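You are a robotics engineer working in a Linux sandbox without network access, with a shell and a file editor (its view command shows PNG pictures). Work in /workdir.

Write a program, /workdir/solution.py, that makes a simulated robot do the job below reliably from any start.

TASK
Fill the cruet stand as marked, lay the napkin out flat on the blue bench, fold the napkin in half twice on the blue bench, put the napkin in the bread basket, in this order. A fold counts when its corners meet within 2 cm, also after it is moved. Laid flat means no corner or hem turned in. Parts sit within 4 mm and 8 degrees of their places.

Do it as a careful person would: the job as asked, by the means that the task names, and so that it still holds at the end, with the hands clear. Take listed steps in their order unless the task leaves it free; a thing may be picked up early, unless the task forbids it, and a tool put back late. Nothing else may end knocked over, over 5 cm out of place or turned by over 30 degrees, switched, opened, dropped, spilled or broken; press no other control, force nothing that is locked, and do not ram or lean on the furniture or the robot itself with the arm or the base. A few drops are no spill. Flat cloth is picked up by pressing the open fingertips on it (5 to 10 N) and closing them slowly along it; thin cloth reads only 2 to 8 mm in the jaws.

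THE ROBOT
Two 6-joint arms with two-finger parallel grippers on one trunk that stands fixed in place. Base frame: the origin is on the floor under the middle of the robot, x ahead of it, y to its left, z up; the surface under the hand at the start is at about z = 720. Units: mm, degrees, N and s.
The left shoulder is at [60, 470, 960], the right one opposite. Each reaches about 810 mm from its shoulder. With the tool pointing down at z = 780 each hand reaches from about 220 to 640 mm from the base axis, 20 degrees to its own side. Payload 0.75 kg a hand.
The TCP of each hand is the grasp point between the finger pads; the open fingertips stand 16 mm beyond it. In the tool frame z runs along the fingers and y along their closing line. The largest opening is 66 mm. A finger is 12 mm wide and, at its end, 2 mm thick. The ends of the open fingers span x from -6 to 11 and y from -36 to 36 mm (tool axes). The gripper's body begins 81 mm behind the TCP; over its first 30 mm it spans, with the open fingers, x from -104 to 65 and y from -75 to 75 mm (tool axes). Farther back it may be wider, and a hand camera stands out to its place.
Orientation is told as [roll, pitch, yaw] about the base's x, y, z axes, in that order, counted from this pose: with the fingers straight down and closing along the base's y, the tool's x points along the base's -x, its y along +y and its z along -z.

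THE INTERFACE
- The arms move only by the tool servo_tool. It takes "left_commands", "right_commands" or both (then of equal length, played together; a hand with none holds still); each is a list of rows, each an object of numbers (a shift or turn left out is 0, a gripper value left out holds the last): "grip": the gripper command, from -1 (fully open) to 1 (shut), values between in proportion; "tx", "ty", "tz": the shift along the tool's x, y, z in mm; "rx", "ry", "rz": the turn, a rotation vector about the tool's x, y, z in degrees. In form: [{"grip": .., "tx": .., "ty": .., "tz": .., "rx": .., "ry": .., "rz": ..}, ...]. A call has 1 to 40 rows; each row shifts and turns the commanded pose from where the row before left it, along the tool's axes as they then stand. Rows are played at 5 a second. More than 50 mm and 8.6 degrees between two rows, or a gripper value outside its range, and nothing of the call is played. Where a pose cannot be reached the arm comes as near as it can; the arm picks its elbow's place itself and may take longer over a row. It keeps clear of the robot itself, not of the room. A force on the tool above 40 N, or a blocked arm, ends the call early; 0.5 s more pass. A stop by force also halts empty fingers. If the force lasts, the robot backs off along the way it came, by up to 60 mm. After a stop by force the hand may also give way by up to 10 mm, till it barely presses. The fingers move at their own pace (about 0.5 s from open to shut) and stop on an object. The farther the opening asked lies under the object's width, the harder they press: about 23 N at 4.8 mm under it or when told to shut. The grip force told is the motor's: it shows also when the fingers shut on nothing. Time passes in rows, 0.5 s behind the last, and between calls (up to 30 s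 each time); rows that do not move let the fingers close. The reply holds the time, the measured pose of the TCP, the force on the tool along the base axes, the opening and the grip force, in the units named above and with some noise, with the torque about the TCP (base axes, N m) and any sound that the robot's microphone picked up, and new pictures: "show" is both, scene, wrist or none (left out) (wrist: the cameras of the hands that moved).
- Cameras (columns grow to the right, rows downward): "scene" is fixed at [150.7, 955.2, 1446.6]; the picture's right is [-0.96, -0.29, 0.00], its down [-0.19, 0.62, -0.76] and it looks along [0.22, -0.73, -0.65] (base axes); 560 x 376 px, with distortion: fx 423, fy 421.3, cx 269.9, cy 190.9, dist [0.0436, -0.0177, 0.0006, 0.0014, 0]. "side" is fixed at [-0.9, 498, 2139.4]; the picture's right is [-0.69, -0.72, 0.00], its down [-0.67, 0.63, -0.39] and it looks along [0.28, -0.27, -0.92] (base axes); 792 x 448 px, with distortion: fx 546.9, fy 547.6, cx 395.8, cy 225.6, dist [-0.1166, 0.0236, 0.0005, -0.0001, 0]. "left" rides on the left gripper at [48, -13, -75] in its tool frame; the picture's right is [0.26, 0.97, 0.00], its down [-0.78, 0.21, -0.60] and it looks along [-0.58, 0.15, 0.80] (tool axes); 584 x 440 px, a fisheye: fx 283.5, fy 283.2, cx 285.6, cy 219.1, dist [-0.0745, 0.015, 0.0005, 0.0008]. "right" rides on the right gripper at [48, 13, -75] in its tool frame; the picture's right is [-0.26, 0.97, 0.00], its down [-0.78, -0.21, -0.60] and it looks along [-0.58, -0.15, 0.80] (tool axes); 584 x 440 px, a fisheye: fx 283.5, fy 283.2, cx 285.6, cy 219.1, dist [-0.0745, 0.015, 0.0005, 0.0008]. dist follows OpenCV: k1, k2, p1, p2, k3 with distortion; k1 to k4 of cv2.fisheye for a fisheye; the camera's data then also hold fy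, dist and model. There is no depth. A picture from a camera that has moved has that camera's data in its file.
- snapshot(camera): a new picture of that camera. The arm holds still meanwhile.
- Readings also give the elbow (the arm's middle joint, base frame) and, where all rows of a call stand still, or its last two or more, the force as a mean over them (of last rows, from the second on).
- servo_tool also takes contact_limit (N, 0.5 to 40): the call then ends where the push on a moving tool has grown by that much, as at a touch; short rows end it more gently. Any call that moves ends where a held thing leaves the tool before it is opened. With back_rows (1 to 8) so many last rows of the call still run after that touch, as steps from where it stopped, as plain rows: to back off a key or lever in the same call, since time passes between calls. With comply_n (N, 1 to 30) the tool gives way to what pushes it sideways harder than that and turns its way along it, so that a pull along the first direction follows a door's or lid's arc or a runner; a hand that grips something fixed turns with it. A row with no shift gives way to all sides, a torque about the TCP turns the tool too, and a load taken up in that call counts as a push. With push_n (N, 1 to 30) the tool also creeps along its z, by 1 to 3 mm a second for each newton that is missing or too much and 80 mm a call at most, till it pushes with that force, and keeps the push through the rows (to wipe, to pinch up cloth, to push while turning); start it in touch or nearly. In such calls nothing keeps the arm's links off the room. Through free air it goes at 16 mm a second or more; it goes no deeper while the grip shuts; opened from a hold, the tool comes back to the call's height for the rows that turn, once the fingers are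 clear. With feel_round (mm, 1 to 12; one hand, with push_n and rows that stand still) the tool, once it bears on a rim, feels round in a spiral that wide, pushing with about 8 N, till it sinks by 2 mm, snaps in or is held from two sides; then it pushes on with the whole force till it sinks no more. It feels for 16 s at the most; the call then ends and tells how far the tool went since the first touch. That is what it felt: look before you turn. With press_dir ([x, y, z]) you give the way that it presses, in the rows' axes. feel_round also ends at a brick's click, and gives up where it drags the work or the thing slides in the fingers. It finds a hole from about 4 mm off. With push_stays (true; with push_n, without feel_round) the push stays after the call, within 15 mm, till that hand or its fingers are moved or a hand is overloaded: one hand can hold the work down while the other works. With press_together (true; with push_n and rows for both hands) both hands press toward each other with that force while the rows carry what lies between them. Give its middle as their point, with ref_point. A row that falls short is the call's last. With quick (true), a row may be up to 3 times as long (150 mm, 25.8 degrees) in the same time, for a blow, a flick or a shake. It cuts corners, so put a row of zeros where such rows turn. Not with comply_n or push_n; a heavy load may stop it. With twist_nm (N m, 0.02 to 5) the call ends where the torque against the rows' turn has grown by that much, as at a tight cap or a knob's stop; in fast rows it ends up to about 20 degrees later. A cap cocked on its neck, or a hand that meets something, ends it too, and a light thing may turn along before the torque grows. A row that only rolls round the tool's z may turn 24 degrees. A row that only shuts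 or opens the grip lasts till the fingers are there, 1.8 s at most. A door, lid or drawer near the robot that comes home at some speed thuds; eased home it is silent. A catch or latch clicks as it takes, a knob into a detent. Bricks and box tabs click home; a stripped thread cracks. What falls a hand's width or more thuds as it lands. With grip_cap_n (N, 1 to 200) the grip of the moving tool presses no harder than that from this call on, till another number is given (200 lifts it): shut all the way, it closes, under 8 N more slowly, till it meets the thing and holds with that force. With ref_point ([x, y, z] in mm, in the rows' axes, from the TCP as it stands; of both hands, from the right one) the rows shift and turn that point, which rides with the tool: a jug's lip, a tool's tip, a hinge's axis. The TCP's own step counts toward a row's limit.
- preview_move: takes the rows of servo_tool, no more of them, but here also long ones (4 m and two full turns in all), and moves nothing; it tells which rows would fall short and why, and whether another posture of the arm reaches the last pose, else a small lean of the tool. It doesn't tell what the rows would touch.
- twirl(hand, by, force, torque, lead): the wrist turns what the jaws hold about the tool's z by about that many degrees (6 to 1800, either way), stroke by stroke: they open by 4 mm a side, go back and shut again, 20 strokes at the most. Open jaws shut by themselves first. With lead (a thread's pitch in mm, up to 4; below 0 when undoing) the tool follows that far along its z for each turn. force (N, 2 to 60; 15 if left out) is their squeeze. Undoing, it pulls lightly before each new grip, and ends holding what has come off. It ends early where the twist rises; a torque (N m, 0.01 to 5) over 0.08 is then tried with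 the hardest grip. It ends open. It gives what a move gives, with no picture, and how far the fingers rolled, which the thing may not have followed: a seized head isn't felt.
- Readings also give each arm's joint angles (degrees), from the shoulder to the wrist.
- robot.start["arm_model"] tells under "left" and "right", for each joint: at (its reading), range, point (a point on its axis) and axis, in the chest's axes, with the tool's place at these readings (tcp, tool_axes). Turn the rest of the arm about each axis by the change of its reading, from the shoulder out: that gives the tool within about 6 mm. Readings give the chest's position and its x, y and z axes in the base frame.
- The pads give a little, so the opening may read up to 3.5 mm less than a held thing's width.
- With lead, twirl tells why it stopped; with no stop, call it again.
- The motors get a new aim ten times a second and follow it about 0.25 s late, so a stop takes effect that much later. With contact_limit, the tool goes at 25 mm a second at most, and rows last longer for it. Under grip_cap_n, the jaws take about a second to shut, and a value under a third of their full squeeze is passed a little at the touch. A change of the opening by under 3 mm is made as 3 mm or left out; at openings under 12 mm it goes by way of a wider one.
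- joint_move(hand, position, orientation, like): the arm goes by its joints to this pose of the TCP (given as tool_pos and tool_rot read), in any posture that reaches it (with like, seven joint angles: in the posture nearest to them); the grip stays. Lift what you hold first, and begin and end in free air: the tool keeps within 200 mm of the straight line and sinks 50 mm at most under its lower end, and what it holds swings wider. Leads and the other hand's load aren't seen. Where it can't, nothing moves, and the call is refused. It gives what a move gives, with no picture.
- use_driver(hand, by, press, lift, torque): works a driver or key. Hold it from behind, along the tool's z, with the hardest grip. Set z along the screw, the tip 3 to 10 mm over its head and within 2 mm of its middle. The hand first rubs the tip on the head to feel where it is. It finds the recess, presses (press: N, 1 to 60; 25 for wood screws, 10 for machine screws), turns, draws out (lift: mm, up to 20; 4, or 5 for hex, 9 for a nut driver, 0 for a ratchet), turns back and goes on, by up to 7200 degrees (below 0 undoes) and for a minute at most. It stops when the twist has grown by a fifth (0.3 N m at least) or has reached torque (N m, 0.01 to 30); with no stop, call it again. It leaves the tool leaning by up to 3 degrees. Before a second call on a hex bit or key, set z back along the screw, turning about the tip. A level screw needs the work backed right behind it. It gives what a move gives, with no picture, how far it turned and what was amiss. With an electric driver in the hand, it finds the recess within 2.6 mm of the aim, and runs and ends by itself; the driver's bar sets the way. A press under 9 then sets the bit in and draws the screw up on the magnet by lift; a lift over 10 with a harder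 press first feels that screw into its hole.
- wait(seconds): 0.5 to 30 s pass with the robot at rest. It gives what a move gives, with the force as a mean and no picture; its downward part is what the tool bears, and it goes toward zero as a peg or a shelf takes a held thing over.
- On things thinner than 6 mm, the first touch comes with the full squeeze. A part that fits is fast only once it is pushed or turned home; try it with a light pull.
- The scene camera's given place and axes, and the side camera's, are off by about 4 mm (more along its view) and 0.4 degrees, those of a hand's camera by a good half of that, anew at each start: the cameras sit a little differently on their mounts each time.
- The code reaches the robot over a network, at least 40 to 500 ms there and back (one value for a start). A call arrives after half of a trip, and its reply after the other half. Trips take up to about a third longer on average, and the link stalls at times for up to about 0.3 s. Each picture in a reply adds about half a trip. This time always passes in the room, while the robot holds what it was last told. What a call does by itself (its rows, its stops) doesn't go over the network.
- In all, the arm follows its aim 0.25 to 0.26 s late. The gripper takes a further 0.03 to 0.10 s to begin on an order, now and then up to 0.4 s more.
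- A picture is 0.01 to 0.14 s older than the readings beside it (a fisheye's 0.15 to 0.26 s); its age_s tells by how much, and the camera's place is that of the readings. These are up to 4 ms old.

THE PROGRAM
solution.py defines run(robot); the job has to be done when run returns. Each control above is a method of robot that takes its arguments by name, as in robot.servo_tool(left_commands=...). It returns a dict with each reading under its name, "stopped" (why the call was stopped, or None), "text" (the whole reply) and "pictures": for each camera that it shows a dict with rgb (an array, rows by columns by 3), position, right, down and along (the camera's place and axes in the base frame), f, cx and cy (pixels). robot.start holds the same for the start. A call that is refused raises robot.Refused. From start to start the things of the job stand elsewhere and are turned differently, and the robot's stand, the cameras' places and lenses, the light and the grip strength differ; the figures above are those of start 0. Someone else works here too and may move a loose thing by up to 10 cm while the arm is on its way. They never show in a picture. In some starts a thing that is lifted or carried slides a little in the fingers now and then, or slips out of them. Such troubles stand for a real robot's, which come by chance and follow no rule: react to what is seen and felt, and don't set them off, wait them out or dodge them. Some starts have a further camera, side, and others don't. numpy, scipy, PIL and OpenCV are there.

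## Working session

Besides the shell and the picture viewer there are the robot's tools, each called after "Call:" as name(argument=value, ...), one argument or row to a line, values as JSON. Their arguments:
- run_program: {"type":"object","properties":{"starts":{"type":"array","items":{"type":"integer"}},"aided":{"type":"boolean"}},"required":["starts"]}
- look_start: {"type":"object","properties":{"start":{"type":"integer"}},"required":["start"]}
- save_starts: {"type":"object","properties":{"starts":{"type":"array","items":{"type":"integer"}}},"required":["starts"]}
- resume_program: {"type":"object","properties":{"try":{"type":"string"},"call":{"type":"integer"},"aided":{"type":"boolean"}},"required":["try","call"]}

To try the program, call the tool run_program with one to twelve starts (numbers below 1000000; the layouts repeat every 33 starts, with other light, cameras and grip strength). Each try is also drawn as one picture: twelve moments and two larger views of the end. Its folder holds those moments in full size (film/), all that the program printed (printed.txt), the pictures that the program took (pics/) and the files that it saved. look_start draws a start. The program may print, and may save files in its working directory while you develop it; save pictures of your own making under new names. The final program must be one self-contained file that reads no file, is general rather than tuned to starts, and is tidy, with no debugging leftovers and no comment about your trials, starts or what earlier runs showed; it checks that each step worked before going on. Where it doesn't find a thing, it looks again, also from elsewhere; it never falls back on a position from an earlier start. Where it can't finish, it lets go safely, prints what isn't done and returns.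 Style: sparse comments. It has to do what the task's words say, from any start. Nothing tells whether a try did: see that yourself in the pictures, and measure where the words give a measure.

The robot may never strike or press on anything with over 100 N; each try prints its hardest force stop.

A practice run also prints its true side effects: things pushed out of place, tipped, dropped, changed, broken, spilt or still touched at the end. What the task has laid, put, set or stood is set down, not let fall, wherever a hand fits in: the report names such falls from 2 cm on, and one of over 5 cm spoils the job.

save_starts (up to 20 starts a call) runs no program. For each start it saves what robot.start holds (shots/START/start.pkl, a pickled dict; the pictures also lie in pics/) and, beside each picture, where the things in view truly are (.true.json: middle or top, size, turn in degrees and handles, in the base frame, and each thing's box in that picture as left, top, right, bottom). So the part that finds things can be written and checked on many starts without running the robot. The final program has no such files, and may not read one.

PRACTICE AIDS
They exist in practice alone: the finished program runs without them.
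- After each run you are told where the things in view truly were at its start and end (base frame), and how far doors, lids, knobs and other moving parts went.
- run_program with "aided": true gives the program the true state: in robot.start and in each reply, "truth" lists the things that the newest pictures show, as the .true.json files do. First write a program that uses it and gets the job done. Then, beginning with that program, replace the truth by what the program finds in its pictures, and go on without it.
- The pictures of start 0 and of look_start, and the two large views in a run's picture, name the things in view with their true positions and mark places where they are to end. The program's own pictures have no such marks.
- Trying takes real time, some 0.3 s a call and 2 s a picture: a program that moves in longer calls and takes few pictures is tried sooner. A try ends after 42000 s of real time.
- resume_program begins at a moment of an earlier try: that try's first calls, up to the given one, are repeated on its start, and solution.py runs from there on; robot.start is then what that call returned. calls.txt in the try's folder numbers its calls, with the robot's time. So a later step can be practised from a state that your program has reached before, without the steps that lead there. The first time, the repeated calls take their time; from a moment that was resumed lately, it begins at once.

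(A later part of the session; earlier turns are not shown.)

View /workdir/dev/o.png

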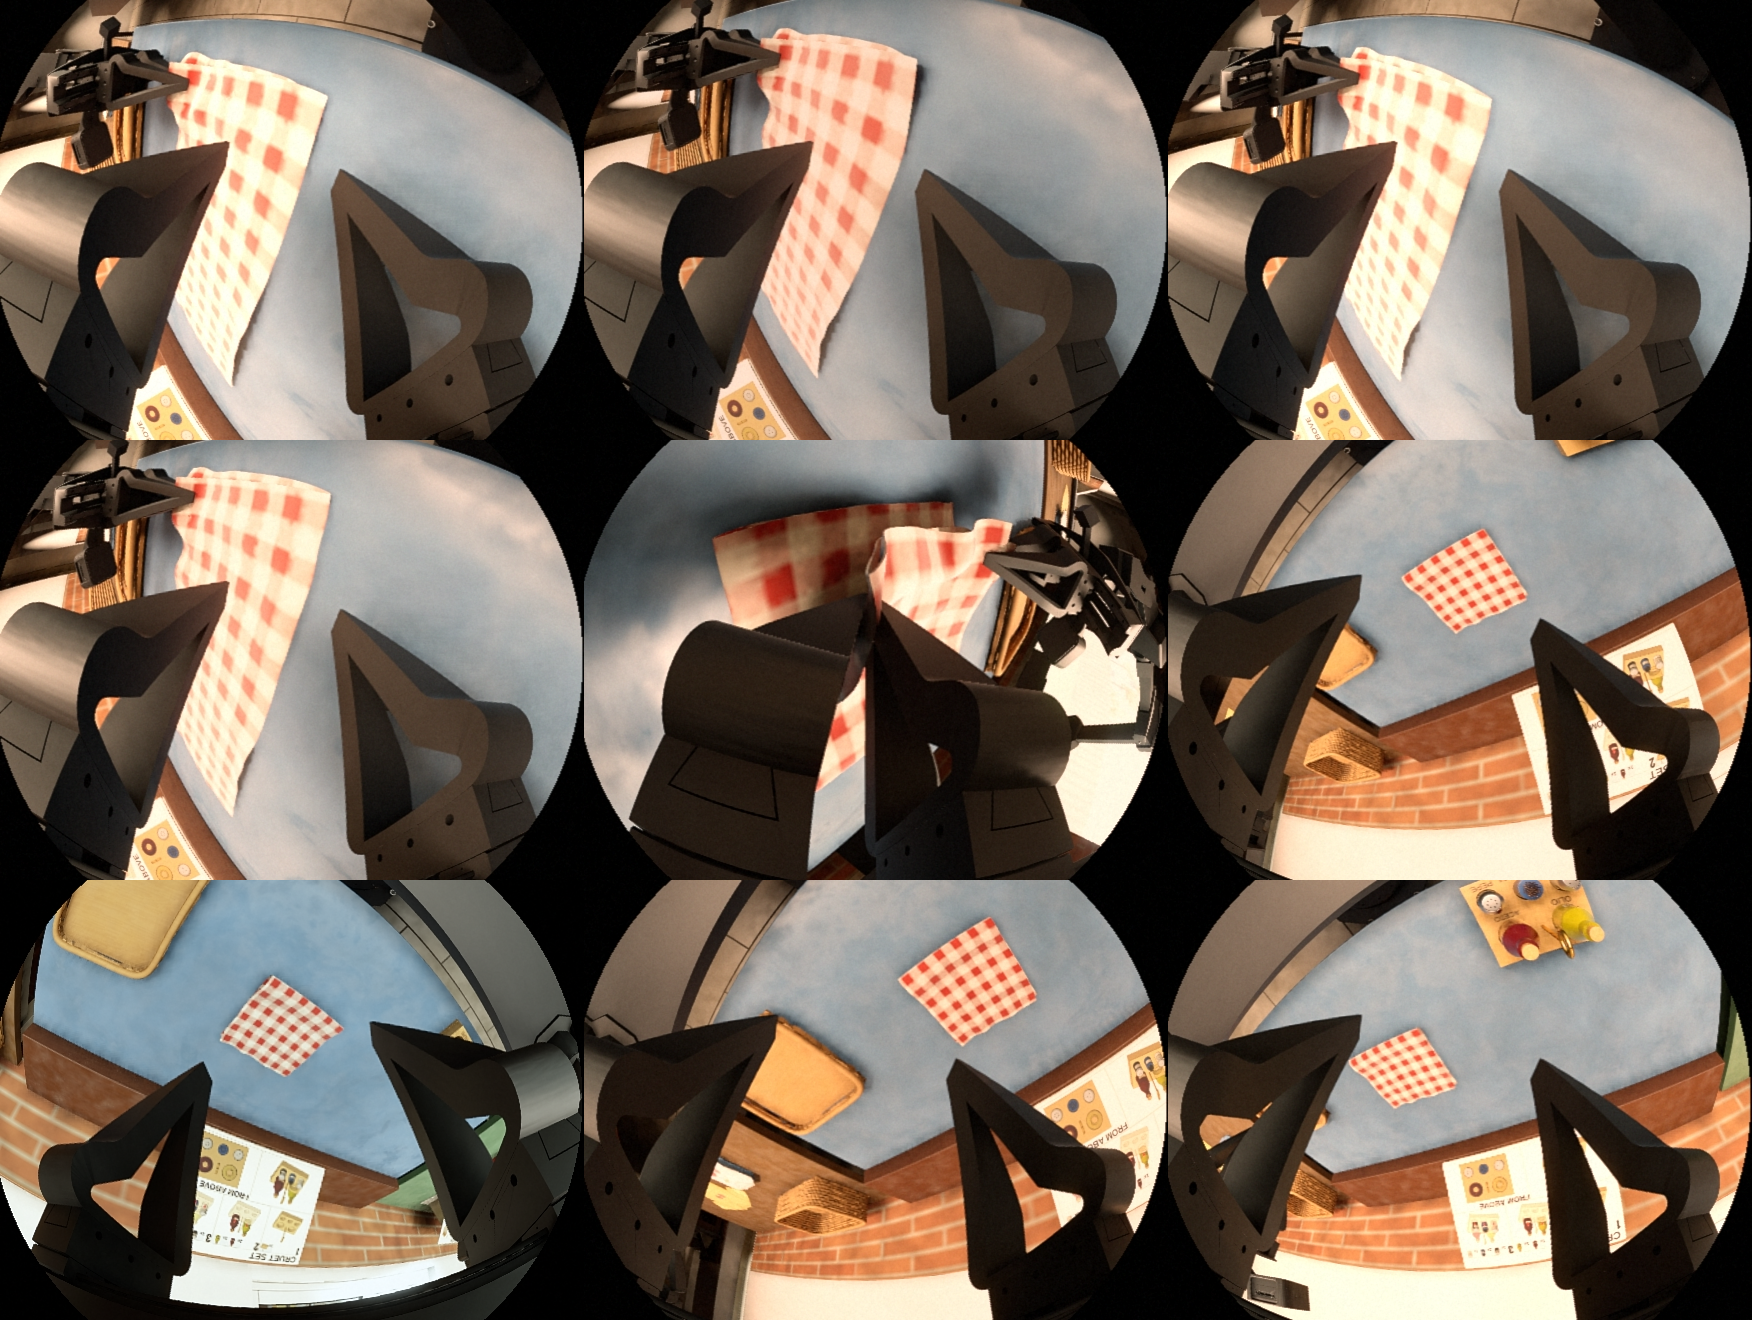

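```bash
cd /workdir/dev; ls parts; cat parts/60_napkin.py
```

```text
10_base.py
20_stand.py
30_room.py
40_things.py
50_survey.py
52_mover.py
55_fill.py
60_napkin.py
70_cloth.py
75_scoop.py
80_job.py


# ---------------------------------------------------------------- seeing the napkin

SIDE = 330.0
BLUNT = 29.0  # a tip that is wider than this is turned in
CHECK = 29.3  # the period of the checks; the napkin's midlines are borders between stripes


def hues(rgb):
    """Redness against green, and warmth against blue."""
    r, g, b = np.moveaxis(rgb, -1, 0) + 4
    return (r - g) / (r + g), (r - b) / (r + b), (g - b) / (g + b)


def spread_out(values, known, sigma):
    """Fills a raster from its known cells."""
    known = known.astype(np.float32)
    blur = lambda image: cv2.GaussianBlur(image, (0, 0), sigma)
    return (blur(values * known) + 1e-3 * np.median(values[known > 0])) / (blur(known) + 1e-3)


def cleaned(mask, radius):
    closed = cv2.morphologyEx(mask.astype(np.uint8), cv2.MORPH_CLOSE, disc(2))
    return cv2.morphologyEx(closed, cv2.MORPH_OPEN, disc(radius))


def cloth_in(view, grid, room, z):
    """For each cell: whether this picture shows cloth there, and whether it shows the cell at all."""
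    points = at_height(grid.points, z)
    pixels = view.project(points)
    rgb = sample(smooth(view, 0.5), pixels)
    hidden = room.hidden(view, 4)
    paint_hull(hidden, view, on_stand(room.stand, box_surface((-85, 85), (-70, 70), (-26, 0), 200)))
    shown = (sample(hidden, pixels, 1) == 0) & (room.before_ledge(points) > 6) & (points[..., 0] > room.front + 3)
    red, warm, yellow = hues(rgb)
    checks = shown & (red > 0.24) & (yellow < 0.4 * red) & (rgb[..., 0] > 45)
    checks = cv2.morphologyEx(checks.astype(np.uint8), cv2.MORPH_OPEN, disc(2 / grid.step))
    if checks.sum() * grid.step ** 2 < 200:
        return np.zeros(grid.shape, bool), shown, red
    distance = ndimage.distance_transform_edt(checks == 0) * grid.step
    near = shown & (distance < 18) & (warm > -0.08)
    whites = near & (red < np.percentile(red[near], 25))
    white, tint = np.median(warm[whites]), np.median(yellow[whites])
    bench = spread_out(warm, shown & (distance > 30) & (warm < white - 0.03), 12 / grid.step)
    cloth = shown & (distance < 45) & (warm > (white + bench) / 2) & (yellow < tint + 0.06 + 0.3 * np.maximum(red, 0))
    return cloth, shown, red


class Corner:
    """A tip of the outline; trueness tells how well it and its checks match a flat corner of the napkin."""

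    def __init__(self, napkin, index):
        outline = napkin.outline
        self.tip = outline[index]
        near = napkin.inner[norm(napkin.inner - self.tip) < 55]
        self.inward = heading(near.mean(0) - self.tip)
        self.opening = len(near) * 9 / (np.pi * 55 ** 2) * 360
        fits = [self.match(napkin, self.inward + turned) for turned in range(-16, 17, 4)]
        self.trueness, point, inward = max(fits, key=lambda fit: fit[0])
        if self.trueness > 0.55:
            self.tip, self.inward = point, inward

    def match(self, napkin, inward):
        axes = np.array([toward(inward - 45), toward(inward + 45)])
        steps = np.arange(-27, 80, 2.0)
        points = self.tip + np.stack(np.meshgrid(steps, steps, indexing="ij"), -1) @ axes
        cloth, red = (napkin.grid.read(image, points) for image in (napkin.mask.astype(np.float32), napkin.red))
        u, v = np.meshgrid(*[np.arange(-15, 64, 2.0)] * 2, indexing="ij")
        inside = ((u > 0) & (v > 0)).astype(np.float32)
        total = lambda image, weight: cv2.matchTemplate(image, weight.astype(np.float32), cv2.TM_CCORR)
        wrong = (inside.sum() - total(cloth, inside) + total(cloth, 1 - inside)) / inside.sum()
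        spread = np.sqrt(np.maximum(total(red ** 2, inside) - total(red, inside) ** 2 / inside.sum(), 1e-3))
        stripes = [inside * np.sin(2 * np.pi * (w - SIDE / 2) / CHECK) for w in (u, v)]
        checks = sum(np.abs(total(red, wave / norm(wave.ravel()))) for wave in stripes) / spread / np.sqrt(2)
        score = checks - 2 * wrong
        cell = np.array(np.unravel_index(np.argmax(score), score.shape))
        return score.max(), self.tip + (2 * cell - 12) @ axes, inward


class Napkin:
    """The napkin's outline on the bench, from pictures taken at different places."""

    def __init__(self, views, room, z=BENCH_Z + 3):
        self.grid = grid = Grid((150, -560), (780, 480), 1.0)
        self.views = views  # dev
        masks, shown, reds = map(np.array, zip(*(cloth_in(view, grid, room, z) for view in views)))
        self.sights, self.masks, self.eyes = list(zip(reds, shown)), masks, np.array([view.position for view in views])
        mask = cleaned(masks.any(0) & (masks | ~shown).all(0), 2)
        contours = cv2.findContours(mask, cv2.RETR_EXTERNAL, cv2.CHAIN_APPROX_NONE)[0]
        self.area = max(map(cv2.contourArea, contours), default=0)
        if self.area:
            contour = max(contours, key=cv2.contourArea)
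            self.mask = cv2.drawContours(np.zeros_like(mask), [contour], 0, 1, -1)
            self.outline = grid.point(contour[:, 0, ::-1])
            self.inner = grid.points[::3, ::3][self.mask[::3, ::3] > 0]
            self.middle = self.inner.mean(0)
            nearness = shown / np.array([norm(at_height(grid.points, z) - view.position) ** 6 for view in views])
            self.red = ((reds * nearness).sum(0) / (nearness.sum(0) + 1e-30)).astype(np.float32)

    def corners(self):
        kernel = disc(28).astype(np.float32)
        filled = self.grid.read(cv2.filter2D(self.mask.astype(np.float32), -1, kernel / kernel.sum()), self.outline)
        tips = (filled < 0.42) & (filled <= ndimage.minimum_filter1d(filled, 61, mode="wrap"))
        return [Corner(self, index) for index in np.flatnonzero(tips & ~np.roll(tips, 1))]

    def frame(self):
        """The corners of the four straight lines that bound the outline best, counterclockwise."""
        box = cv2.boxPoints(cv2.minAreaRect(self.outline.astype(np.float32))).astype(float)
        box = box[np.argsort([heading(point - self.middle) for point in box])]
        for _ in range(3):
            lines = []
            for a, b in zip(box, np.roll(box, -1, 0)):
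                along, across = (self.outline - a) @ unit(b - a), (self.outline - a) @ toward(heading(b - a) + 90)
                near = (np.abs(along - norm(b - a) / 2) < norm(b - a) / 2 - 15) & (np.abs(across) < 30)
                if near.sum() < 20:
                    return box
                *way, x, y = cv2.fitLine(self.outline[near].astype(np.float32), cv2.DIST_L2, 0, 0.01, 0.01).ravel()
                lines.append([way[1], -way[0], way[0] * y - way[1] * x])
            meets = np.cross(np.roll(lines, 1, 0), lines)
            box = meets[:, :2] / meets[:, 2:]
        return box

    @property
    def upright(self):
        """The frame's corners: far left, near left, near right, far right."""
        return np.roll(self.frame, -np.argmax(self.frame @ [1, 1]), 0)

    @property
    def sides(self):
        """The frame's sides: left, near, right, far."""
        return norm(np.roll(self.upright, -1, 0) - self.upright)

    def stripe_way(self, about):
        """The direction of the stripes that run near a given one."""
        core = cv2.erode(self.mask, disc(10))[::3, ::3] > 0
        angles = heading(about) + np.arange(-7, 7.1, 0.2)
        strength = np.zeros(len(angles))
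        for red, shown in self.sights:
            used = core & shown[::3, ::3]
            points, values = self.grid.points[::3, ::3][used], red[::3, ::3][used]
            bands = (points @ toward(heading(about) + 90) // (2 * CHECK)).astype(int)
            waves = np.exp(2j * np.pi / CHECK * points @ toward(angles + 90))
            for band in np.unique(bands):
                strength += np.abs((values[bands == band] - values.mean()) @ waves[bands == band])
        return toward(angles[np.argmax(strength)])

    def shear(self):
        """By how many degrees the weave is out of square; positive where the frame's first corner is acute."""
        a, b, c, d = self.frame
        return np.degrees(np.arcsin(self.stripe_way(b - a + c - d) @ self.stripe_way(d - a + c - b)))

    def tips(self):
        """For each corner of the frame: the outline's farthest point, the way into the cloth, and how blunt it is."""
        tips = []
        for corner, before, after in zip(self.frame, np.roll(self.frame, 1, 0), np.roll(self.frame, -1, 0)):
            inward = unit(unit(before - corner) + unit(after - corner))
            depth = self.outline @ inward
            front = self.outline[depth < depth.min() + 5]
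            across = front @ toward(heading(inward) + 90)
            middle = (front[np.argmin(across)] + front[np.argmax(across)]) / 2
            tips.append((middle + (depth.min() - middle @ inward) * inward, inward, np.ptp(across)))
        return tips

    @property
    def tip_gaps(self):
        return norm(self.outline[:, None] - self.frame).min(0)

    @property
    def dents(self):
        """How far the outline strays inside and outside its frame."""
        frame = self.frame.astype(np.float32)
        depths = [cv2.pointPolygonTest(frame, tuple(map(float, point)), True) for point in self.outline[::3]]
        return max(depths), -min(depths)

    def tucks(self, least, most):
        """The tips of a nearly open napkin that are so blunt."""
        return [tip for tip in self.tips if least <= tip[2] < most] if self.area > 0.65 * SIDE ** 2 else []

    def is_open(self):
        """Whether all four tips show, though there may be rucks."""
        return (self.area > 0.88 * SIDE ** 2 and self.sides.min() > SIDE - 45 and not self.tucks(BLUNT, 999)
                and max(self.dents) < 20)

    def is_flat(self, slack=0):
        return (self.is_open() and self.area > 0.975 * SIDE ** 2 and self.sides.min() > SIDE - 15 - slack
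                and max(self.tip_gaps.max() - 1, *self.dents) < 14 + slack and abs(self.shear) < 2 + slack / 3)

    def drawn_in(self, tip, axes):
        """How far a tip falls short of the point where its hems meet."""
        outline = (self.outline - tip) @ axes
        hems = [np.median(np.r_[outline[(np.abs(outline[:, 1 - k] - 50) < 20) & (outline[:, k] < 20), k], 0])
                for k in (0, 1)]
        return ((outline - hems) @ toward(45)).min()

    def rise(self, tip, axes):
        """How high a tip stands, by how its outline shifts against the checks between two pictures."""
        local, ways = (self.grid.points - tip) @ axes, toward(np.linspace(10, 80, 5))
        inner, near = (np.abs(local - 45).max(-1) < 30) & self.masks.all(0), np.abs(local - 15).max(-1) < 45
        if inner.sum() < 900:
            return 0
        waves = [(red[inner] - red[inner].mean()) @ np.exp(2j * np.pi * local[inner] / CHECK) for red, _ in self.sights]
        pinks = self.masks & [red > np.percentile(red[inner], (10, 50)).mean() for red, _ in self.sights]
        first, second = ((local[near & (cleaned(pink, 1) > 0)] @ ways).min(0) for pink in pinks)
        shifts = second - first - CHECK / (2 * np.pi) * np.angle(waves[1] / waves[0]) @ ways
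        slopes = np.diff((tip - self.eyes[:, :2]) / (self.eyes[:, 2:] - BENCH_Z), axis=0)[0] @ axes @ ways
        height = shifts @ slopes / (slopes @ slopes)
        return height if height < 20 else 0  # more is glare on the bench

    def curl(self, tip, inward):
        axes = toward(heading(inward) + np.array([-45, 45]))
        return max(self.drawn_in(tip, axes), 1.6 * self.rise(tip, axes))

    def end_widths(self):
        """How wide a strip that runs away from the robot is near its two ends."""
        _, _, near, far = self.upright
        along, across = (self.inner - near) @ unit(far - near), (self.outline - near) @ toward(heading(far - near) + 90)
        places = (self.outline - near) @ unit(far - near)
        return np.array([np.ptp(across[np.abs(places - end) < 40]) for end in (along.min(), along.max())])

    def is_strip(self):
        """Whether it lies folded once, lengthwise away from the robot, with no layer standing out."""
        left, _, right, _ = self.sides
        return (self.area > 0.45 * SIDE ** 2 and min(left, right) > SIDE - 18 and self.end_widths().max() < 175
                and self.tip_gaps.max() < 18 and max(self.dents) < 14)

    def is_square(self):
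        return (self.area > 0.215 * SIDE ** 2 and self.sides.max() < 186 and self.tip_gaps.max() < 20
                and max(self.dents) < 16)

    def weave(self):
        """Of a flat napkin: whether the stripes just beyond and just left of its middle are red (1) or white."""
        far_left, near_left, near_right, far_right = self.upright
        shares = np.linspace(0.05, 0.95, 120)
        right, left = (near + shares[:, None, None] * (far - near)
                       for near, far in ((near_right, far_right), (near_left, far_left)))
        red = self.grid.read(self.red, right + shares[:, None] * (left - right))
        return np.sign(np.array([red.mean(1), red.mean(0)]) @ np.sin(2 * np.pi * (shares - 0.5) * SIDE / CHECK))

    def layers(self, corner, axes, signs, size=36):
        """A stack's outer corner, and how far along two axes the checks put its top layer's corner inside that."""
        local = (self.grid.points[self.mask > 0] - corner) @ axes.T
        local = local[np.abs(local - 10).max(1) < 32]
        if len(local) < 400:
            raise Mishap("the napkin's corner was not found")
        outer = corner + np.percentile(local, 2, 0) @ axes
        steps = np.arange(-10, 24 + size)
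        cells = np.stack(np.meshgrid(steps, steps, indexing="ij"), -1)
        stripe = np.tanh(3 * np.sin(2 * np.pi * (SIDE / 2 - np.arange(size) - 0.5) / CHECK))
        checks = np.outer(1.6 + signs[0] * stripe, 1.6 + signs[1] * stripe).astype(np.float32)
        fits = []
        for first, second in itertools.product(range(-12, 13, 4), repeat=2):
            skew = np.array([toward(first), toward(90 + second)])
            patch = self.grid.read(self.red, outer + cells @ skew @ axes)
            score = cv2.matchTemplate(patch, checks, cv2.TM_CCOEFF_NORMED)
            score -= 0.004 * np.indices(score.shape).sum(0)
            cell = np.unravel_index(np.argmax(score), score.shape)
            fits.append((score[cell], cells[cell] @ skew))
        print("layers", outer.round(1), max(fits, key=lambda fit: fit[0]))
        return outer, np.maximum(max(fits, key=lambda fit: fit[0])[1], 0)

    def stripes(self, point, way):
        """The stripes that cross a line through a point, as a wave's amplitude and phase there."""
        along, across = np.arange(-58, 58.1, 2.0), np.arange(-12, 18, 2.0)
        inward = toward(heading(way) + 90)
        inward *= np.sign(inward @ (self.middle - point))
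        profile = self.grid.read(self.red, point + along[:, None, None] * way + across[:, None] * inward).mean(1)
        return np.sum((profile - profile.mean()) * np.hanning(len(along)) * np.exp(2j * np.pi * along / CHECK))

    def midline(self, insets, most):
        """Points on the line that halves the napkin, inside its left and its right edge, told by the checks."""
        first = np.argmax(self.frame[:, 1] + np.roll(self.frame[:, 1], -1))
        a, b, c, d = np.roll(self.frame, -first, 0)
        ends, ways = np.array([a + b, c + d]) / 2, unit(np.array([b - a, c - d]))
        points = ends + np.c_[insets] * unit(ends[::-1] - ends)
        waves = np.array([self.stripes(point, way) for point, way in zip(points, ways)])
        shifts = np.angle(waves * -1j * np.sign(waves.sum().imag)) / (2 * np.pi) * CHECK
        print("midline", shifts, np.abs(waves))
        return points + np.clip(shifts, -most, most)[:, None] * ways
```

```bash
cd /workdir/dev; cat parts/75_scoop.py
```

```text
# ---------------------------------------------------------------- taking several layers by their faces

SLOPE, FLIP = 38.0, 165.0
ARC = 137.0  # a higher or rounder arc rolls the crease beyond the strip's middle
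ARCH, GATHER = 62.0, 17.0
FINGER = 4.0  # how far the fingertips' middle lies from the tool's axis
OVER_RIM = [(35, 85, 45), (-25, 92, 45), (-70, 82, 45), (-110, 62, 45), (-160, 40, 48)]  # before the rim, up, slope


def sloped(arm, tip, way, slope, flip=0, width=0):
    """The pose that slopes down along a heading, rolled about its axis, with its lower fingertip at a point."""
    yaw = way + 90 * arm.side
    axes = tool_axes([arm.side * (slope - 90), 0, yaw]) @ about_z(-arm.side * flip)
    return tipped(tip + width / 2 * axes[:, 1] * np.sign(axes[2, 1]), axes, yaw + arm.side * flip)


def cloth_at(view, points):
    """Which points show cloth, in a patch that holds some bench too."""
    rgb = sample(smooth(view, 0.8), view.project(points))
    red, warm, _ = hues(rgb)
    least = max(np.percentile(warm, 10) + 0.12, -0.05)
    cloth = rgb[..., 0] - rgb[..., 2] > least * (rgb[..., 0] + rgb[..., 2]) + 6
    cloth &= rgb[..., 0] > 0.2 * rgb[cloth].max(initial=0)
    patches, count = ndimage.label(ndimage.binary_opening(cloth, np.ones((3, 3))))
    if not count:
        raise Mishap("the napkin's hem was not found")
    checks = ndimage.sum(red > 0.12, patches, 1 + np.arange(count))
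    return np.isin(patches, 1 + np.flatnonzero(checks >= min(checks.max(), 8)))


class Scoop:
    """An edge that a hand takes from outside; places count from a corner along it, inward and up."""

    def __init__(self, arm, corner, along, middle, gape=40, deep=24):
        self.arm, self.corner, self.along, self.gape, self.deep = arm, corner, unit(along), gape, deep
        across = toward(heading(along) + 90)
        self.inward = across * np.sign(across @ (middle - corner))
        self.axes = np.array([[*self.along, 0], [*self.inward, 0], UP])
        self.grasp = 40.0

    def point(self, *place):
        return at_height(self.corner, BENCH_Z) + np.stack(np.broadcast_arrays(*place), -1) @ self.axes

    def place(self, point):
        return (point - self.point(0, 0, 0)) @ self.axes.T

    def pose(self, inside, height, width=0, flip=0, slope=SLOPE, ahead=0):
        tip = self.point(self.grasp + ahead, inside, height)
        return sloped(self.arm, tip, heading(self.inward), slope, flip, width)

    def fingertip(self):
        pose = self.arm.pose()
        closing = tool_axes(pose[3:])[:, 1]
        return self.place(tip_of(pose) - self.arm.width / 2 * closing * np.sign(closing[2]))

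    def find_corner(self, view, size=36):
        """The place of the cloth's corner."""
        steps = np.arange(size, -20, -0.5)
        score = (cloth_at(view, self.point(steps[:, None], steps, 3)) - 0.5).cumsum(0).cumsum(1)
        print("corner", steps[list(np.unravel_index(score.argmax(), score.shape))])
        return np.minimum(steps[list(np.unravel_index(score.argmax(), score.shape))], (20, 30))

    def follow_corner(self, view):
        self.corner = self.point(*self.find_corner(view), 0)[:2]

    def edge(self, view):
        """The cloth's lower edge, taken to rise upright from where it lies on the bench."""
        points = self.point(np.arange(-20, 112.0)[:, None], np.arange(-15, 24, 0.5), 1)
        cloth = cloth_at(view, points)
        if cloth.any(1).sum() < 50:
            raise Mishap("the napkin's hem was not found")
        seen, eye = self.place(points[np.arange(len(points)), cloth.argmax(1)][cloth.any(1)]), self.place(view.position)
        seen = seen[np.argmin(seen[:10, 1] + 0.5 * seen[:10, 0]):]
        return eye + (seen - eye) * (np.percentile(seen[:, 1], 20) - eye[1]) / (seen - eye)[:, 1:2]


def mouth(edge):
    """Where a finger finds the most room under an edge, and that room."""
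    places = edge[0, 0] + np.arange(75)
    heights = np.interp(places, edge[:, 0], edge[:, 2])
    feet = [np.argmin(heights[:25] + 0.1 * places[:25]), 40 + np.argmin(heights[40:] + 0.1 * places[40:])]
    heights -= np.polyval(np.polyfit(places[feet], heights[feet], 1), places)
    room = ndimage.minimum_filter1d(heights, 11)
    best = 14 + np.argmax((room + 0.5 * ndimage.uniform_filter1d(heights, 11))[14:60])
    return places[best] + 1, room[best]


class Folder:
    def __init__(self, hands):
        self.hands, self.rig, self.survey, self.room = hands, hands.rig, hands.survey, hands.room

    def together(self, scoops, route, speed, width=None, **options):
        grips = None if width is None else {scoop.arm: grip_for(width) for scoop in scoops}
        if self.rig.move({scoop.arm: route(scoop) for scoop in scoops}, speed, grips, **options):
            raise Mishap("the napkin could not be carried")

    def jaws(self, scoops, pose, first, last):
        """Opens or shuts the jaws while the lower finger stays."""
        widths = np.r_[np.linspace(first, last, int(abs(last - first) / 7) + 2)[1:], last]
        self.rig.play({scoop.arm: [pose(scoop, width) for width in widths] for scoop in scoops},
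                      {scoop.arm: [grip_for(width) for width in widths] for scoop in scoops})

    def slide_in(self, scoop, clear=2.0, level_till=6):
        """Feels for the bench beside the cloth and leads the lower finger in just clear of it; returns its height."""
        self.together([scoop], lambda s: [s.pose(-18, 5, s.gape)], 100, scoop.gape)
        self.rig.settle([scoop.arm], 1.5, 3)
        self.together([scoop], lambda s: [s.pose(-18, -4, s.gape)], 20, pressing=True)
        floor, trim = scoop.fingertip()[2], 1.0
        for inside in (-16, -12, -8, -4, *range(0, scoop.deep + 1, 6)):
            height = floor + clear + max(inside - level_till, 0) / 10
            self.rig.move({scoop.arm: [scoop.pose(inside, height + trim, scoop.gape)]}, 40, pressing=True)
            _, reached, up = scoop.fingertip()
            trim += 0.5 * (height - up) + 0.5 * (inside - reached > 2)
            print((scoop.fingertip() - [scoop.grasp, inside, floor]).round(1).tolist(), end=" ")
        self.debug("under", [scoop])
        return floor

    def clamp(self, scoop, height):
        self.together([scoop], lambda s: [s.pose(s.deep, height, s.gape)], 50)
        self.jaws([scoop], lambda s, width: s.pose(s.deep, height, width), scoop.gape, 0)
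        print("clamp", scoop.arm.width, scoop.fingertip())
        self.debug("clamped", [scoop])
        return scoop.arm.width

    def take_hems(self, scoop, aside):
        """Clamps the strip's open corner while the other hand arches the hems; tells whether it has both layers."""
        rig, hands, arm, other = self.rig, self.hands, scoop.arm, self.rig.other(scoop.arm)
        over = lambda *place: sloped(other, scoop.point(48 + aside, *place), heading(-scoop.inward), 52, -90)
        rig.travel({arm: [scoop.pose(-26, 14, scoop.gape)], other: [over(45, 50)]}, 120, {other: grip_for(ARCH)})
        scoop.follow_corner(rig.look(arm))
        rig.travel({arm: [scoop.pose(-30, 6, scoop.gape)], other: [over(28, 14)]}, 90)
        rig.settle([other], 1.5, 3)
        hands.touch_down({other: over(28, 6)}, 10)
        for gather in (GATHER, GATHER + 6, GATHER + 12):
            hands.work_jaws({other: other.goal}, {other: 1.6 * scoop.along}, ARCH - gather)
            self.debug("arched", [scoop])
            edge = scoop.edge(rig.look(arm))
            place, room = mouth(edge)
            print("mouth", edge[0], place, room)
            if room > 2.5:
                break
        scoop.corner, scoop.grasp = scoop.point(0, min(edge[0, 1], 4), 0)[:2], place + FINGER
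        floor = self.slide_in(scoop, 0.5) if room > 2.5 else None
        hands.work_jaws({other: other.goal}, {other: 1.2 * scoop.along}, ARCH)
        scoop.grasp = 36
        place = (-28, 50) if floor is None else (scoop.deep, floor + 3)
        self.together([scoop], lambda s: [s.pose(*place, s.gape, ahead=-3)], 30)
        self.debug("slid", [scoop])
        hands.unload([other])
        rig.travel({other: [over(46, 18), over(95, 75)]}, 100)
        if floor is None:
            return False
        self.clamp(scoop, floor + 3)
        end = scoop.find_corner(rig.look(arm), 45)[0]
        scoop.corner, scoop.grasp = scoop.corner + end * scoop.along, scoop.grasp - end
        self.together([scoop], lambda s: [s.pose(s.deep, 45, ahead=12)], 70)
        if self.has_all(scoop):
            return True
        self.give_back([scoop])
        return False

    def take_crease(self, scoop):
        """Clamps the crease near its end; if it lies too flat there, the finger gets under it farther along."""
        scoop.grasp = 24
        for farther, clear in ((0, 2), (25, 0), (65, 0), (100, 0)):
            self.together([scoop], lambda s: [s.pose(-16, 80, 0, -45, 46), s.pose(-26, 14, s.gape)], 150, scoop.gape)
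            scoop.follow_corner(self.rig.look(scoop.arm))
            scoop.grasp += farther
            floor = self.slide_in(scoop, clear)
            scoop.grasp -= farther
            if self.clamp(scoop, floor + 3) > 0.6:
                return True
        return False

    def give_back(self, scoops):
        """Lays lifted edges down where they were."""
        self.together(scoops, lambda s: [s.pose(s.deep, 22, ahead=4), s.pose(s.deep, 9, ahead=-4)], 60)
        self.jaws(scoops, lambda s, width: s.pose(s.deep, 9, width, ahead=-4), 0, 28)
        self.together(scoops, lambda s: [s.pose(-18, 9, 28, ahead=-4), s.pose(-28, 50, 28)], 60)

    def let_go(self, creased, open_):
        """Lowers the turned end and lets its open corner spring off the fingers while it is taut, then its crease."""
        heights = {open_: 12, creased: 22}
        over = lambda s, inside, width=0, up=0: s.pose(inside, heights[s] + up, width, FLIP, SLOPE + 5)
        self.together(heights, lambda s: [over(s, s.deep)], 60, pressing=True)
        print("tips", [(end.fingertip() - [end.grasp, end.deep, heights[end]]).round(1) for end in (creased, open_)])
        open_.deep -= 11
        self.together([open_], lambda s: [over(s, s.deep)], 40, pressing=True)
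        self.debug("laid", heights)
        for scoop, gape in ((open_, 16), (creased, 30)):
            self.jaws([scoop], lambda s, width: over(s, s.deep, width), 0, gape)
            self.together([scoop], lambda s: [over(s, -18, gape), over(s, -28, gape, 55)], 60)
            self.debug("off")

    def withdraw(self, scoops, flip=0):
        self.together(scoops, lambda s: [s.pose(-40, 200, 16, flip * share, ahead=150 - 80 * share - s.grasp)
                                         for share in np.linspace(1, 0, 5)], 200)

    def has_all(self, scoop):
        """Whether no cloth is left lying under a lifted corner."""
        view, points = self.rig.look(scoop.arm), scoop.point(np.arange(0, 21, 2)[:, None], np.arange(4, 25, 2), 2)
        warm = hues(sample(smooth(view, 1), view.project(points)))[1]
        under = np.mean(warm > np.clip(np.percentile(warm, 10) + 0.1, 0, 0.1))
        print("under", under)
        self.debug("lifted", [scoop])
        return under < 0.04 and scoop.arm.width > 0.6

    def tauten(self, held, drawn):
        """Lifts the clamped end and draws it taut; tells whether it held."""
        for drawn.deep in range(drawn.deep, -40, -7):
            self.together([held, drawn], lambda s: [s.pose(s.deep, 68, ahead=25)], 70, pressing=drawn.deep < 10)
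            lag = sum(scoop.fingertip()[1] - scoop.deep for scoop in (held, drawn))
            print("lag", drawn.deep, lag)
            if drawn.deep < 10 and lag > 4:
                break
        drawn.deep += lag + 3
        return lag > 2 and drawn.arm.width > 0.6

    def take_end(self, creased, open_, aside):
        """Lifts the strip's end by both corners; tells whether all its layers came along."""
        rig, arm = self.rig, open_.arm
        above = sloped(creased.arm, open_.point(48, 100, 180), heading(-open_.inward), 52, -90)
        rig.travel({arm: [open_.pose(*place, 0, -45, 46) for place in ((-70, 200), (-24, 65))],
                    creased.arm: [above, raised(above, -60)]}, 220, {arm: grip_for(open_.gape)})
        if not self.take_hems(open_, aside):
            return False
        self.together([open_], lambda s: [s.pose(s.deep, 10, ahead=-2)], 70)
        if self.take_crease(creased) and self.tauten(open_, creased) and self.has_all(open_):
            return True
        self.give_back([creased, open_])
        return False

    def arc(self, start, end, share):
        """A pose on the way of a corner that is turned over onto another; halfway the hand lies level."""
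        ahead, high = (1 - np.cos(np.pi * share)) / 2, np.sin(np.pi * share)
        first, last = start.point(start.grasp, start.deep, 16), end.point(end.grasp + 14, end.deep, 32)
        tip = first + ahead * (last - first) + (ARC - start.grasp) * high ** 2 * UP
        for slope in np.arange(SLOPE + 5 * share - 40 * high ** 2, 50, 2):
            pose = sloped(start.arm, tip, heading(start.inward), slope, FLIP * share)
            if self.room.clearance(start.arm, pose, 0) > 15:
                break
        return pose

    def fold_over(self, napkin, aside):
        """Turns the near end of the strip over onto its far end; returns the open corner that it covered, if any."""
        rig = self.rig
        far_left, near_left, near_right, far_right = napkin.upright
        sides = (rig.left, near_left, far_left, 40, 14), (rig.right, near_right, far_right, 28, 24)
        ends = {Scoop(arm, near, far - near, napkin.middle, *bite): Scoop(arm, far, near - far, napkin.middle)
                for arm, near, far, *bite in sides}
        creased, open_ = ends
        if not self.take_end(creased, open_, aside):
            self.withdraw(ends)
            return None
        for start, end in ends.items():
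            end.grasp, end.deep = start.grasp + 2, start.deep - 8
        span = lambda scoops: np.subtract(*(s.point(s.grasp, s.deep, 0)[:2] for s in scoops)) @ open_.inward
        ends[creased].deep += span(ends.values()) - span(ends)
        print("left", ends[creased].deep)
        self.together(ends, lambda s: [self.arc(s, ends[s], share / 12) for share in range(3, 13)], 110, pressing=True)
        self.debug("over", ends.values())
        for end in ends.values():
            end.corner = end.corner + end.find_corner(rig.look(end.arm))[0] * end.along
        self.let_go(*ends.values())
        self.withdraw(list(ends.values()), FLIP)
        return ends[open_]

    def turn_stack(self, middle, inward):
        """Slides the stack under the open fingertips so that its crease comes to face the basket."""
        hands, arm, basket = self.hands, self.rig.right, self.room.basket
        spin = wrap(basket[2] + 90 - inward)
        holds = [hold for _, hold in hands.holds(arm, middle, inward - 45, 66, tilts=2)]
        hold = min(holds, key=lambda hold: abs(hold.yaw + spin - 135) - abs(hold.pitch))
        shift = basket[:2] + 355 * toward(basket[2] + 90) - middle
        route = np.array([hold.pose(middle + share * shift, 2, share * spin, (1 - share) * hold.pitch)
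                          for share in np.linspace(0, 1, int(abs(spin) / 15) + 2)])
        hands.approach({arm: raised(route[0], 18)}, 66)
        self.rig.settle([arm], 2, 2)
        for pose, after in zip(route, route[1:]):
            self.rig.move({arm: [hands.touch_down({arm: pose}, 7)[arm] + after - pose]}, 40, pressing=True)
        hands.lift_off([arm])

    def face_basket(self, napkin):
        """Turns the stack, whose crease lies near, till that faces the basket."""
        wanted, expected = self.room.basket[2] + 90, 0
        for _ in range(3):
            _, left, right, _ = napkin.upright
            inward = expected + wrap(4 * (heading(left - right) - expected)) / 4
            print("facing", inward)
            if abs(inward - wanted) < 14:
                break
            self.turn_stack(napkin.middle, inward)
            napkin, expected = self.hands.see("turned"), (inward + 2 * wanted) / 3
        return napkin

    def stow(self, napkin, aside, thickness):
        """Draws the stack by its crease over the rim into the basket; tells whether it got hold of it."""
        arm, basket = self.rig.right, self.room.basket
        _, _, near, far = napkin.upright
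        crease = Scoop(arm, near, far - near, napkin.middle)
        rim = Scoop(arm, basket[:2] + BASKET_HALF * toward(basket[2] + 90), toward(basket[2]), napkin.middle)
        crease.grasp, rim.grasp = norm(far - near) / 2 + aside, aside
        self.together([crease], lambda s: [s.pose(-16, height, s.gape) for height in (200, 20)], 160, crease.gape)
        self.slide_in(crease, 0, 16)
        if not thickness < self.clamp(crease, 16) < 5:
            self.give_back([crease])
            self.together([crease], lambda s: [s.pose(-28, 150, 28, slope=80)], 160)
            return False
        route = [crease.pose(crease.deep, 45)] + [rim.pose(*step[:2], slope=step[2]) for step in OVER_RIM]
        self.together([rim], lambda s: route + [s.pose(-186, 24, slope=58)], 70)
        self.debug("laid")  # dev
        self.jaws([rim], lambda s, width: s.pose(-186, 22, width, slope=62), 0, 18)
        self.together([rim], lambda s: [s.pose(*at, 18, slope=72) for at in ((-200, 28), (-210, 45), (-210, 100))], 50)
        return True

    def see_stowed(self):
        arm, basket = self.rig.right, self.room.basket
        pose = viewpoint(arm, at_height(basket, BASKET_FLOOR), basket[2], 5, 330)
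        napkin = Napkin([self.survey.see(arm, pose + [aside, 0, 0, 0, 0, 0]) for aside in (-40, 40)],
                        self.room, BASKET_FLOOR + 6)
        if napkin.area < 0.08 * SIDE ** 2 or not self.room.in_basket(napkin.outline):
            raise Mishap("the napkin is not in the basket")
        self.hands.debug("stowed", napkin)
        return napkin
```

```bash
cd /workdir/dev; cat parts/80_job.py; cat x_u.py; cat final.py; cat build.sh
```

```text
# ---------------------------------------------------------------- the job

ATTEMPTS = 20
CREEP = 3.0  # how far the strip's resting end is drawn aside by the second fold
STRIP_SPREAD, STACK_SPREAD = 13.0, 17.0  # how far apart the layers' corners may be reckoned to lie


def require(condition, trouble):
    if not condition:
        raise Mishap(trouble)


class Attempt:
    """One go at folding and stowing the flat napkin.

    Offsets tell how far corners stand back from the outermost one, across the first fold and along it.
    """

    def __init__(self, folder):
        self.folder, self.hands, self.survey = folder, folder.hands, folder.survey
        self.tip = self.weave = self.overhangs = self.upper = self.lower = self.bottom = None

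    def top_offset(self, napkin, index, signs, z=BENCH_Z + 4):
        self.tip, offset = self.hands.inspect(napkin, index, signs, z)
        return offset

    def judge(self, offsets, most):
        spread = max(norm(np.subtract(a, b)) for a, b in itertools.combinations(offsets, 2))
        print("JUDGE", np.round(offsets, 1).tolist(), spread.round(1))
        require(spread < most, "the napkin's corners do not meet")

    def judge_stack(self, top):
        second = np.where(np.minimum(top, self.bottom) > 3, 0, top + self.upper)
        self.judge([top, second, self.bottom, self.bottom + self.lower], STACK_SPREAD)

    def fold_once(self, flat):
        self.weave = flat.weave()
        self.overhangs = self.hands.halve(flat)

    def check_strip(self):
        strip = self.hands.see("fold1")
        self.tip = strip.upright[3]
        require(strip.is_strip(), "the first fold is crooked")
        self.upper = self.top_offset(strip, 2, self.weave[::-1] * [-1, 1])[::-1]
        self.lower = np.maximum(self.top_offset(strip, 3, self.weave), [self.overhangs[0], 0.75 * self.upper[1]])
        self.judge([[0, 0], self.upper, self.lower, [max(self.overhangs[1], 0), 0]], STRIP_SPREAD)
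        return strip

    def fold_again(self):
        for aside in (0, 8, -5, 13):
            covered = self.folder.fold_over(self.check_strip(), aside)
            if covered:
                break
        require(covered, "the strip's layers were not all caught")
        square = self.hands.see("fold2")
        print("sides", square.sides, square.area / SIDE ** 2)
        require(square.is_square(), "the second fold is crooked")
        require(square.sides[2] > SIDE / 2 - 8 and square.area > 0.232 * SIDE ** 2, "the second fold has a pleat")
        top = self.top_offset(square, 3, -self.weave)
        print("covered", covered.corner, self.tip)
        self.bottom = np.maximum(-covered.place(at_height(self.tip, BENCH_Z))[1::-1] - [CREEP, 0], 0)
        self.judge_stack(top)
        return square

    def stow(self, square):
        self.survey.park(self.hands.rig.left)
        self.survey.see_basket()
        square = self.folder.face_basket(square)
        for aside, thickness in ((0, 2.15), (12, 2.15), (-12, 2.05), (6, 1.7), (-6, 1.7)):
            self.tip = square.upright[0]
            require(square.is_square(), "the folds came open")
            if self.folder.stow(square, aside, thickness):
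                break
            square = self.hands.see("turned")
        square = self.folder.see_stowed()
        self.tip = square.upright[0]
        print("sides", square.sides, square.area / SIDE ** 2)
        require(square.is_square(), "the folds came open")
        require(square.sides[1] < SIDE / 2 + 8 and square.area < 0.265 * SIDE ** 2, "the layers have slid apart")
        self.judge_stack(self.top_offset(square, 0, -self.weave, BASKET_FLOOR + 5))


class Job:
    def __init__(self, robot):
        self.rig = Rig(robot)
        self.survey = Survey(self.rig)
        self.mover = Mover(self.rig, self.survey)
        self.filler = Filler(self.rig, self.survey, self.mover)
        self.hands = Hands(self.rig, self.survey)
        self.folder = Folder(self.hands)

    def do_napkin(self):
        tip = None
        for _ in range(ATTEMPTS):
            attempt = Attempt(self.folder)
            try:
                attempt.fold_once(Flattener(self.hands, () if tip is None else self.hands.undo(tip)).flatten())
                return attempt.stow(attempt.fold_again())
            except Mishap as mishap:
                print("mishap", mishap)
                self.hands.put_down()
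                tip = attempt.tip
        raise Unfinished("the napkin is not folded in the basket")

    def clear_bench(self):
        self.survey.park(self.rig.left)
        self.survey.see_basket()
        self.survey.park(self.rig.right)
        self.survey.find_stand()
        self.mover.make_room()

    def free_hands(self):
        if self.filler.held:
            self.filler.recover()
        self.hands.put_down()

    def attempt(self, step):
        """Carries out a step, beginning it again after a mishap."""
        for _ in range(3):
            try:
                return step()
            except Mishap as mishap:
                trouble = mishap
                with contextlib.suppress(Mishap):
                    self.free_hands()
        raise Unfinished(trouble)

    def finish(self):
        self.mover.put_back()
        self.folder.see_stowed()
        self.survey.park(self.rig.right)

    def give_up(self, troubles):
        for step in (self.free_hands, self.mover.put_back):
            with contextlib.suppress(*troubles):
                step()


def run(robot):
    job = Job(robot)
    steps = {"filling the cruet stand": lambda: job.filler.fill(job.survey.begin()),
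             "making room on the bench": job.clear_bench,
             "spreading and folding the napkin and putting it in the basket": job.do_napkin,
             "putting the stand and the basket back": job.finish}
    troubles = (Unfinished, Mishap, robot.Refused, ValueError, IndexError, cv2.error)
    for index, step in enumerate(steps.values()):
        try:
            job.attempt(step)
        except troubles as trouble:
            job.give_up(troubles)
            print("Stopped: %s. Not done: %s." % (trouble, "; ".join(list(steps)[index:])))  # keep
            return
    print("The cruet stand is filled and the folded napkin is in the bread basket.")  # keep
from x_a3 import *
from x_k import stereo
import traceback, sol
Room.doubtful={}
def run(robot,END=2600):
    D=Dev(robot); g,J=D.g,D.J; dbg=D.H.debug; st={}; D.K.debug=lambda tag,s=():D.say(tag)
    def debug(tag,N=None,marks=()):
        if tag=='args': return save('args%02d.pkl'%D.k,marks)
        if tag=='near':
            print('pic%d near'%D.k); return stereo(D,*marks,st['tag'],st.get('oc'))
        if N is not None and not D.aided: print('%4d pic%d %s'%(g.reply['time_s'],D.k,tag))
        dbg(tag,N,marks)
        if N is not None: st['tag']=tag; st['oc']=inside(D.t['own_corners'],*D.ref) if D.aided and D.t else None
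        if tag=='look' and g.reply['time_s']>END: raise Unfinished('dev time')
    D.H.debug=debug; sol.Job=lambda robot:J; cb=J.clear_bench
    def clear_bench():
        if D.aided: print('SEATED',seated(g))
        D.mark(); cb(); D.mark()
    J.clear_bench=clear_bench; se=J.filler.search
    def search(v):
        if g.reply['time_s']>1200: raise Unfinished('dev time')
        return se(v)
    J.filler.search=search
    with quiet():
        try:
            if D.label=='start': sol.run(robot)
            else: J.do_napkin(); J.finish()
        except Exception: traceback.print_exc(file=sys.stdout)
    print(open('out.txt').readlines()[-1])
"""parts -> /workdir/dev/final_solution.py (no prints, no hooks)"""
import re,glob,sys,ast
src=''.join(open(f).read() for f in sorted(glob.glob('/workdir/dev/parts/*.py'))); out=[]
for l in src.split('\n'):
    t=l.strip()
    if t.endswith('# keep'): out.append(l[:-len('  # keep')]); continue
    if t.endswith('# dev') or re.match(r'(print|self\.debug|self\.hands\.debug)\(',t): continue
    out.append(l)
s='\n'.join(out)
s=re.sub(r'\.see\("(fold[12]|turned)"\)','.see()',s).replace('def see(self, tag="look")','def see(self)').replace('except Mishap as mishap:\n                self.','except Mishap:\n                self.')
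ast.parse(s); open('/workdir/dev/final_solution.py','w').write(s)
print(len(s.split('\n')),'lines; long:',[i+1 for i,l in enumerate(s.split('\n')) if len(l)>120][:60]); print([l.strip() for l in s.split('\n') if 'debug' in l or 'print(' in l])
#!/bin/sh
cd /workdir/dev; cat parts/*.py > sol.py; python3 -m py_compile sol.py
```

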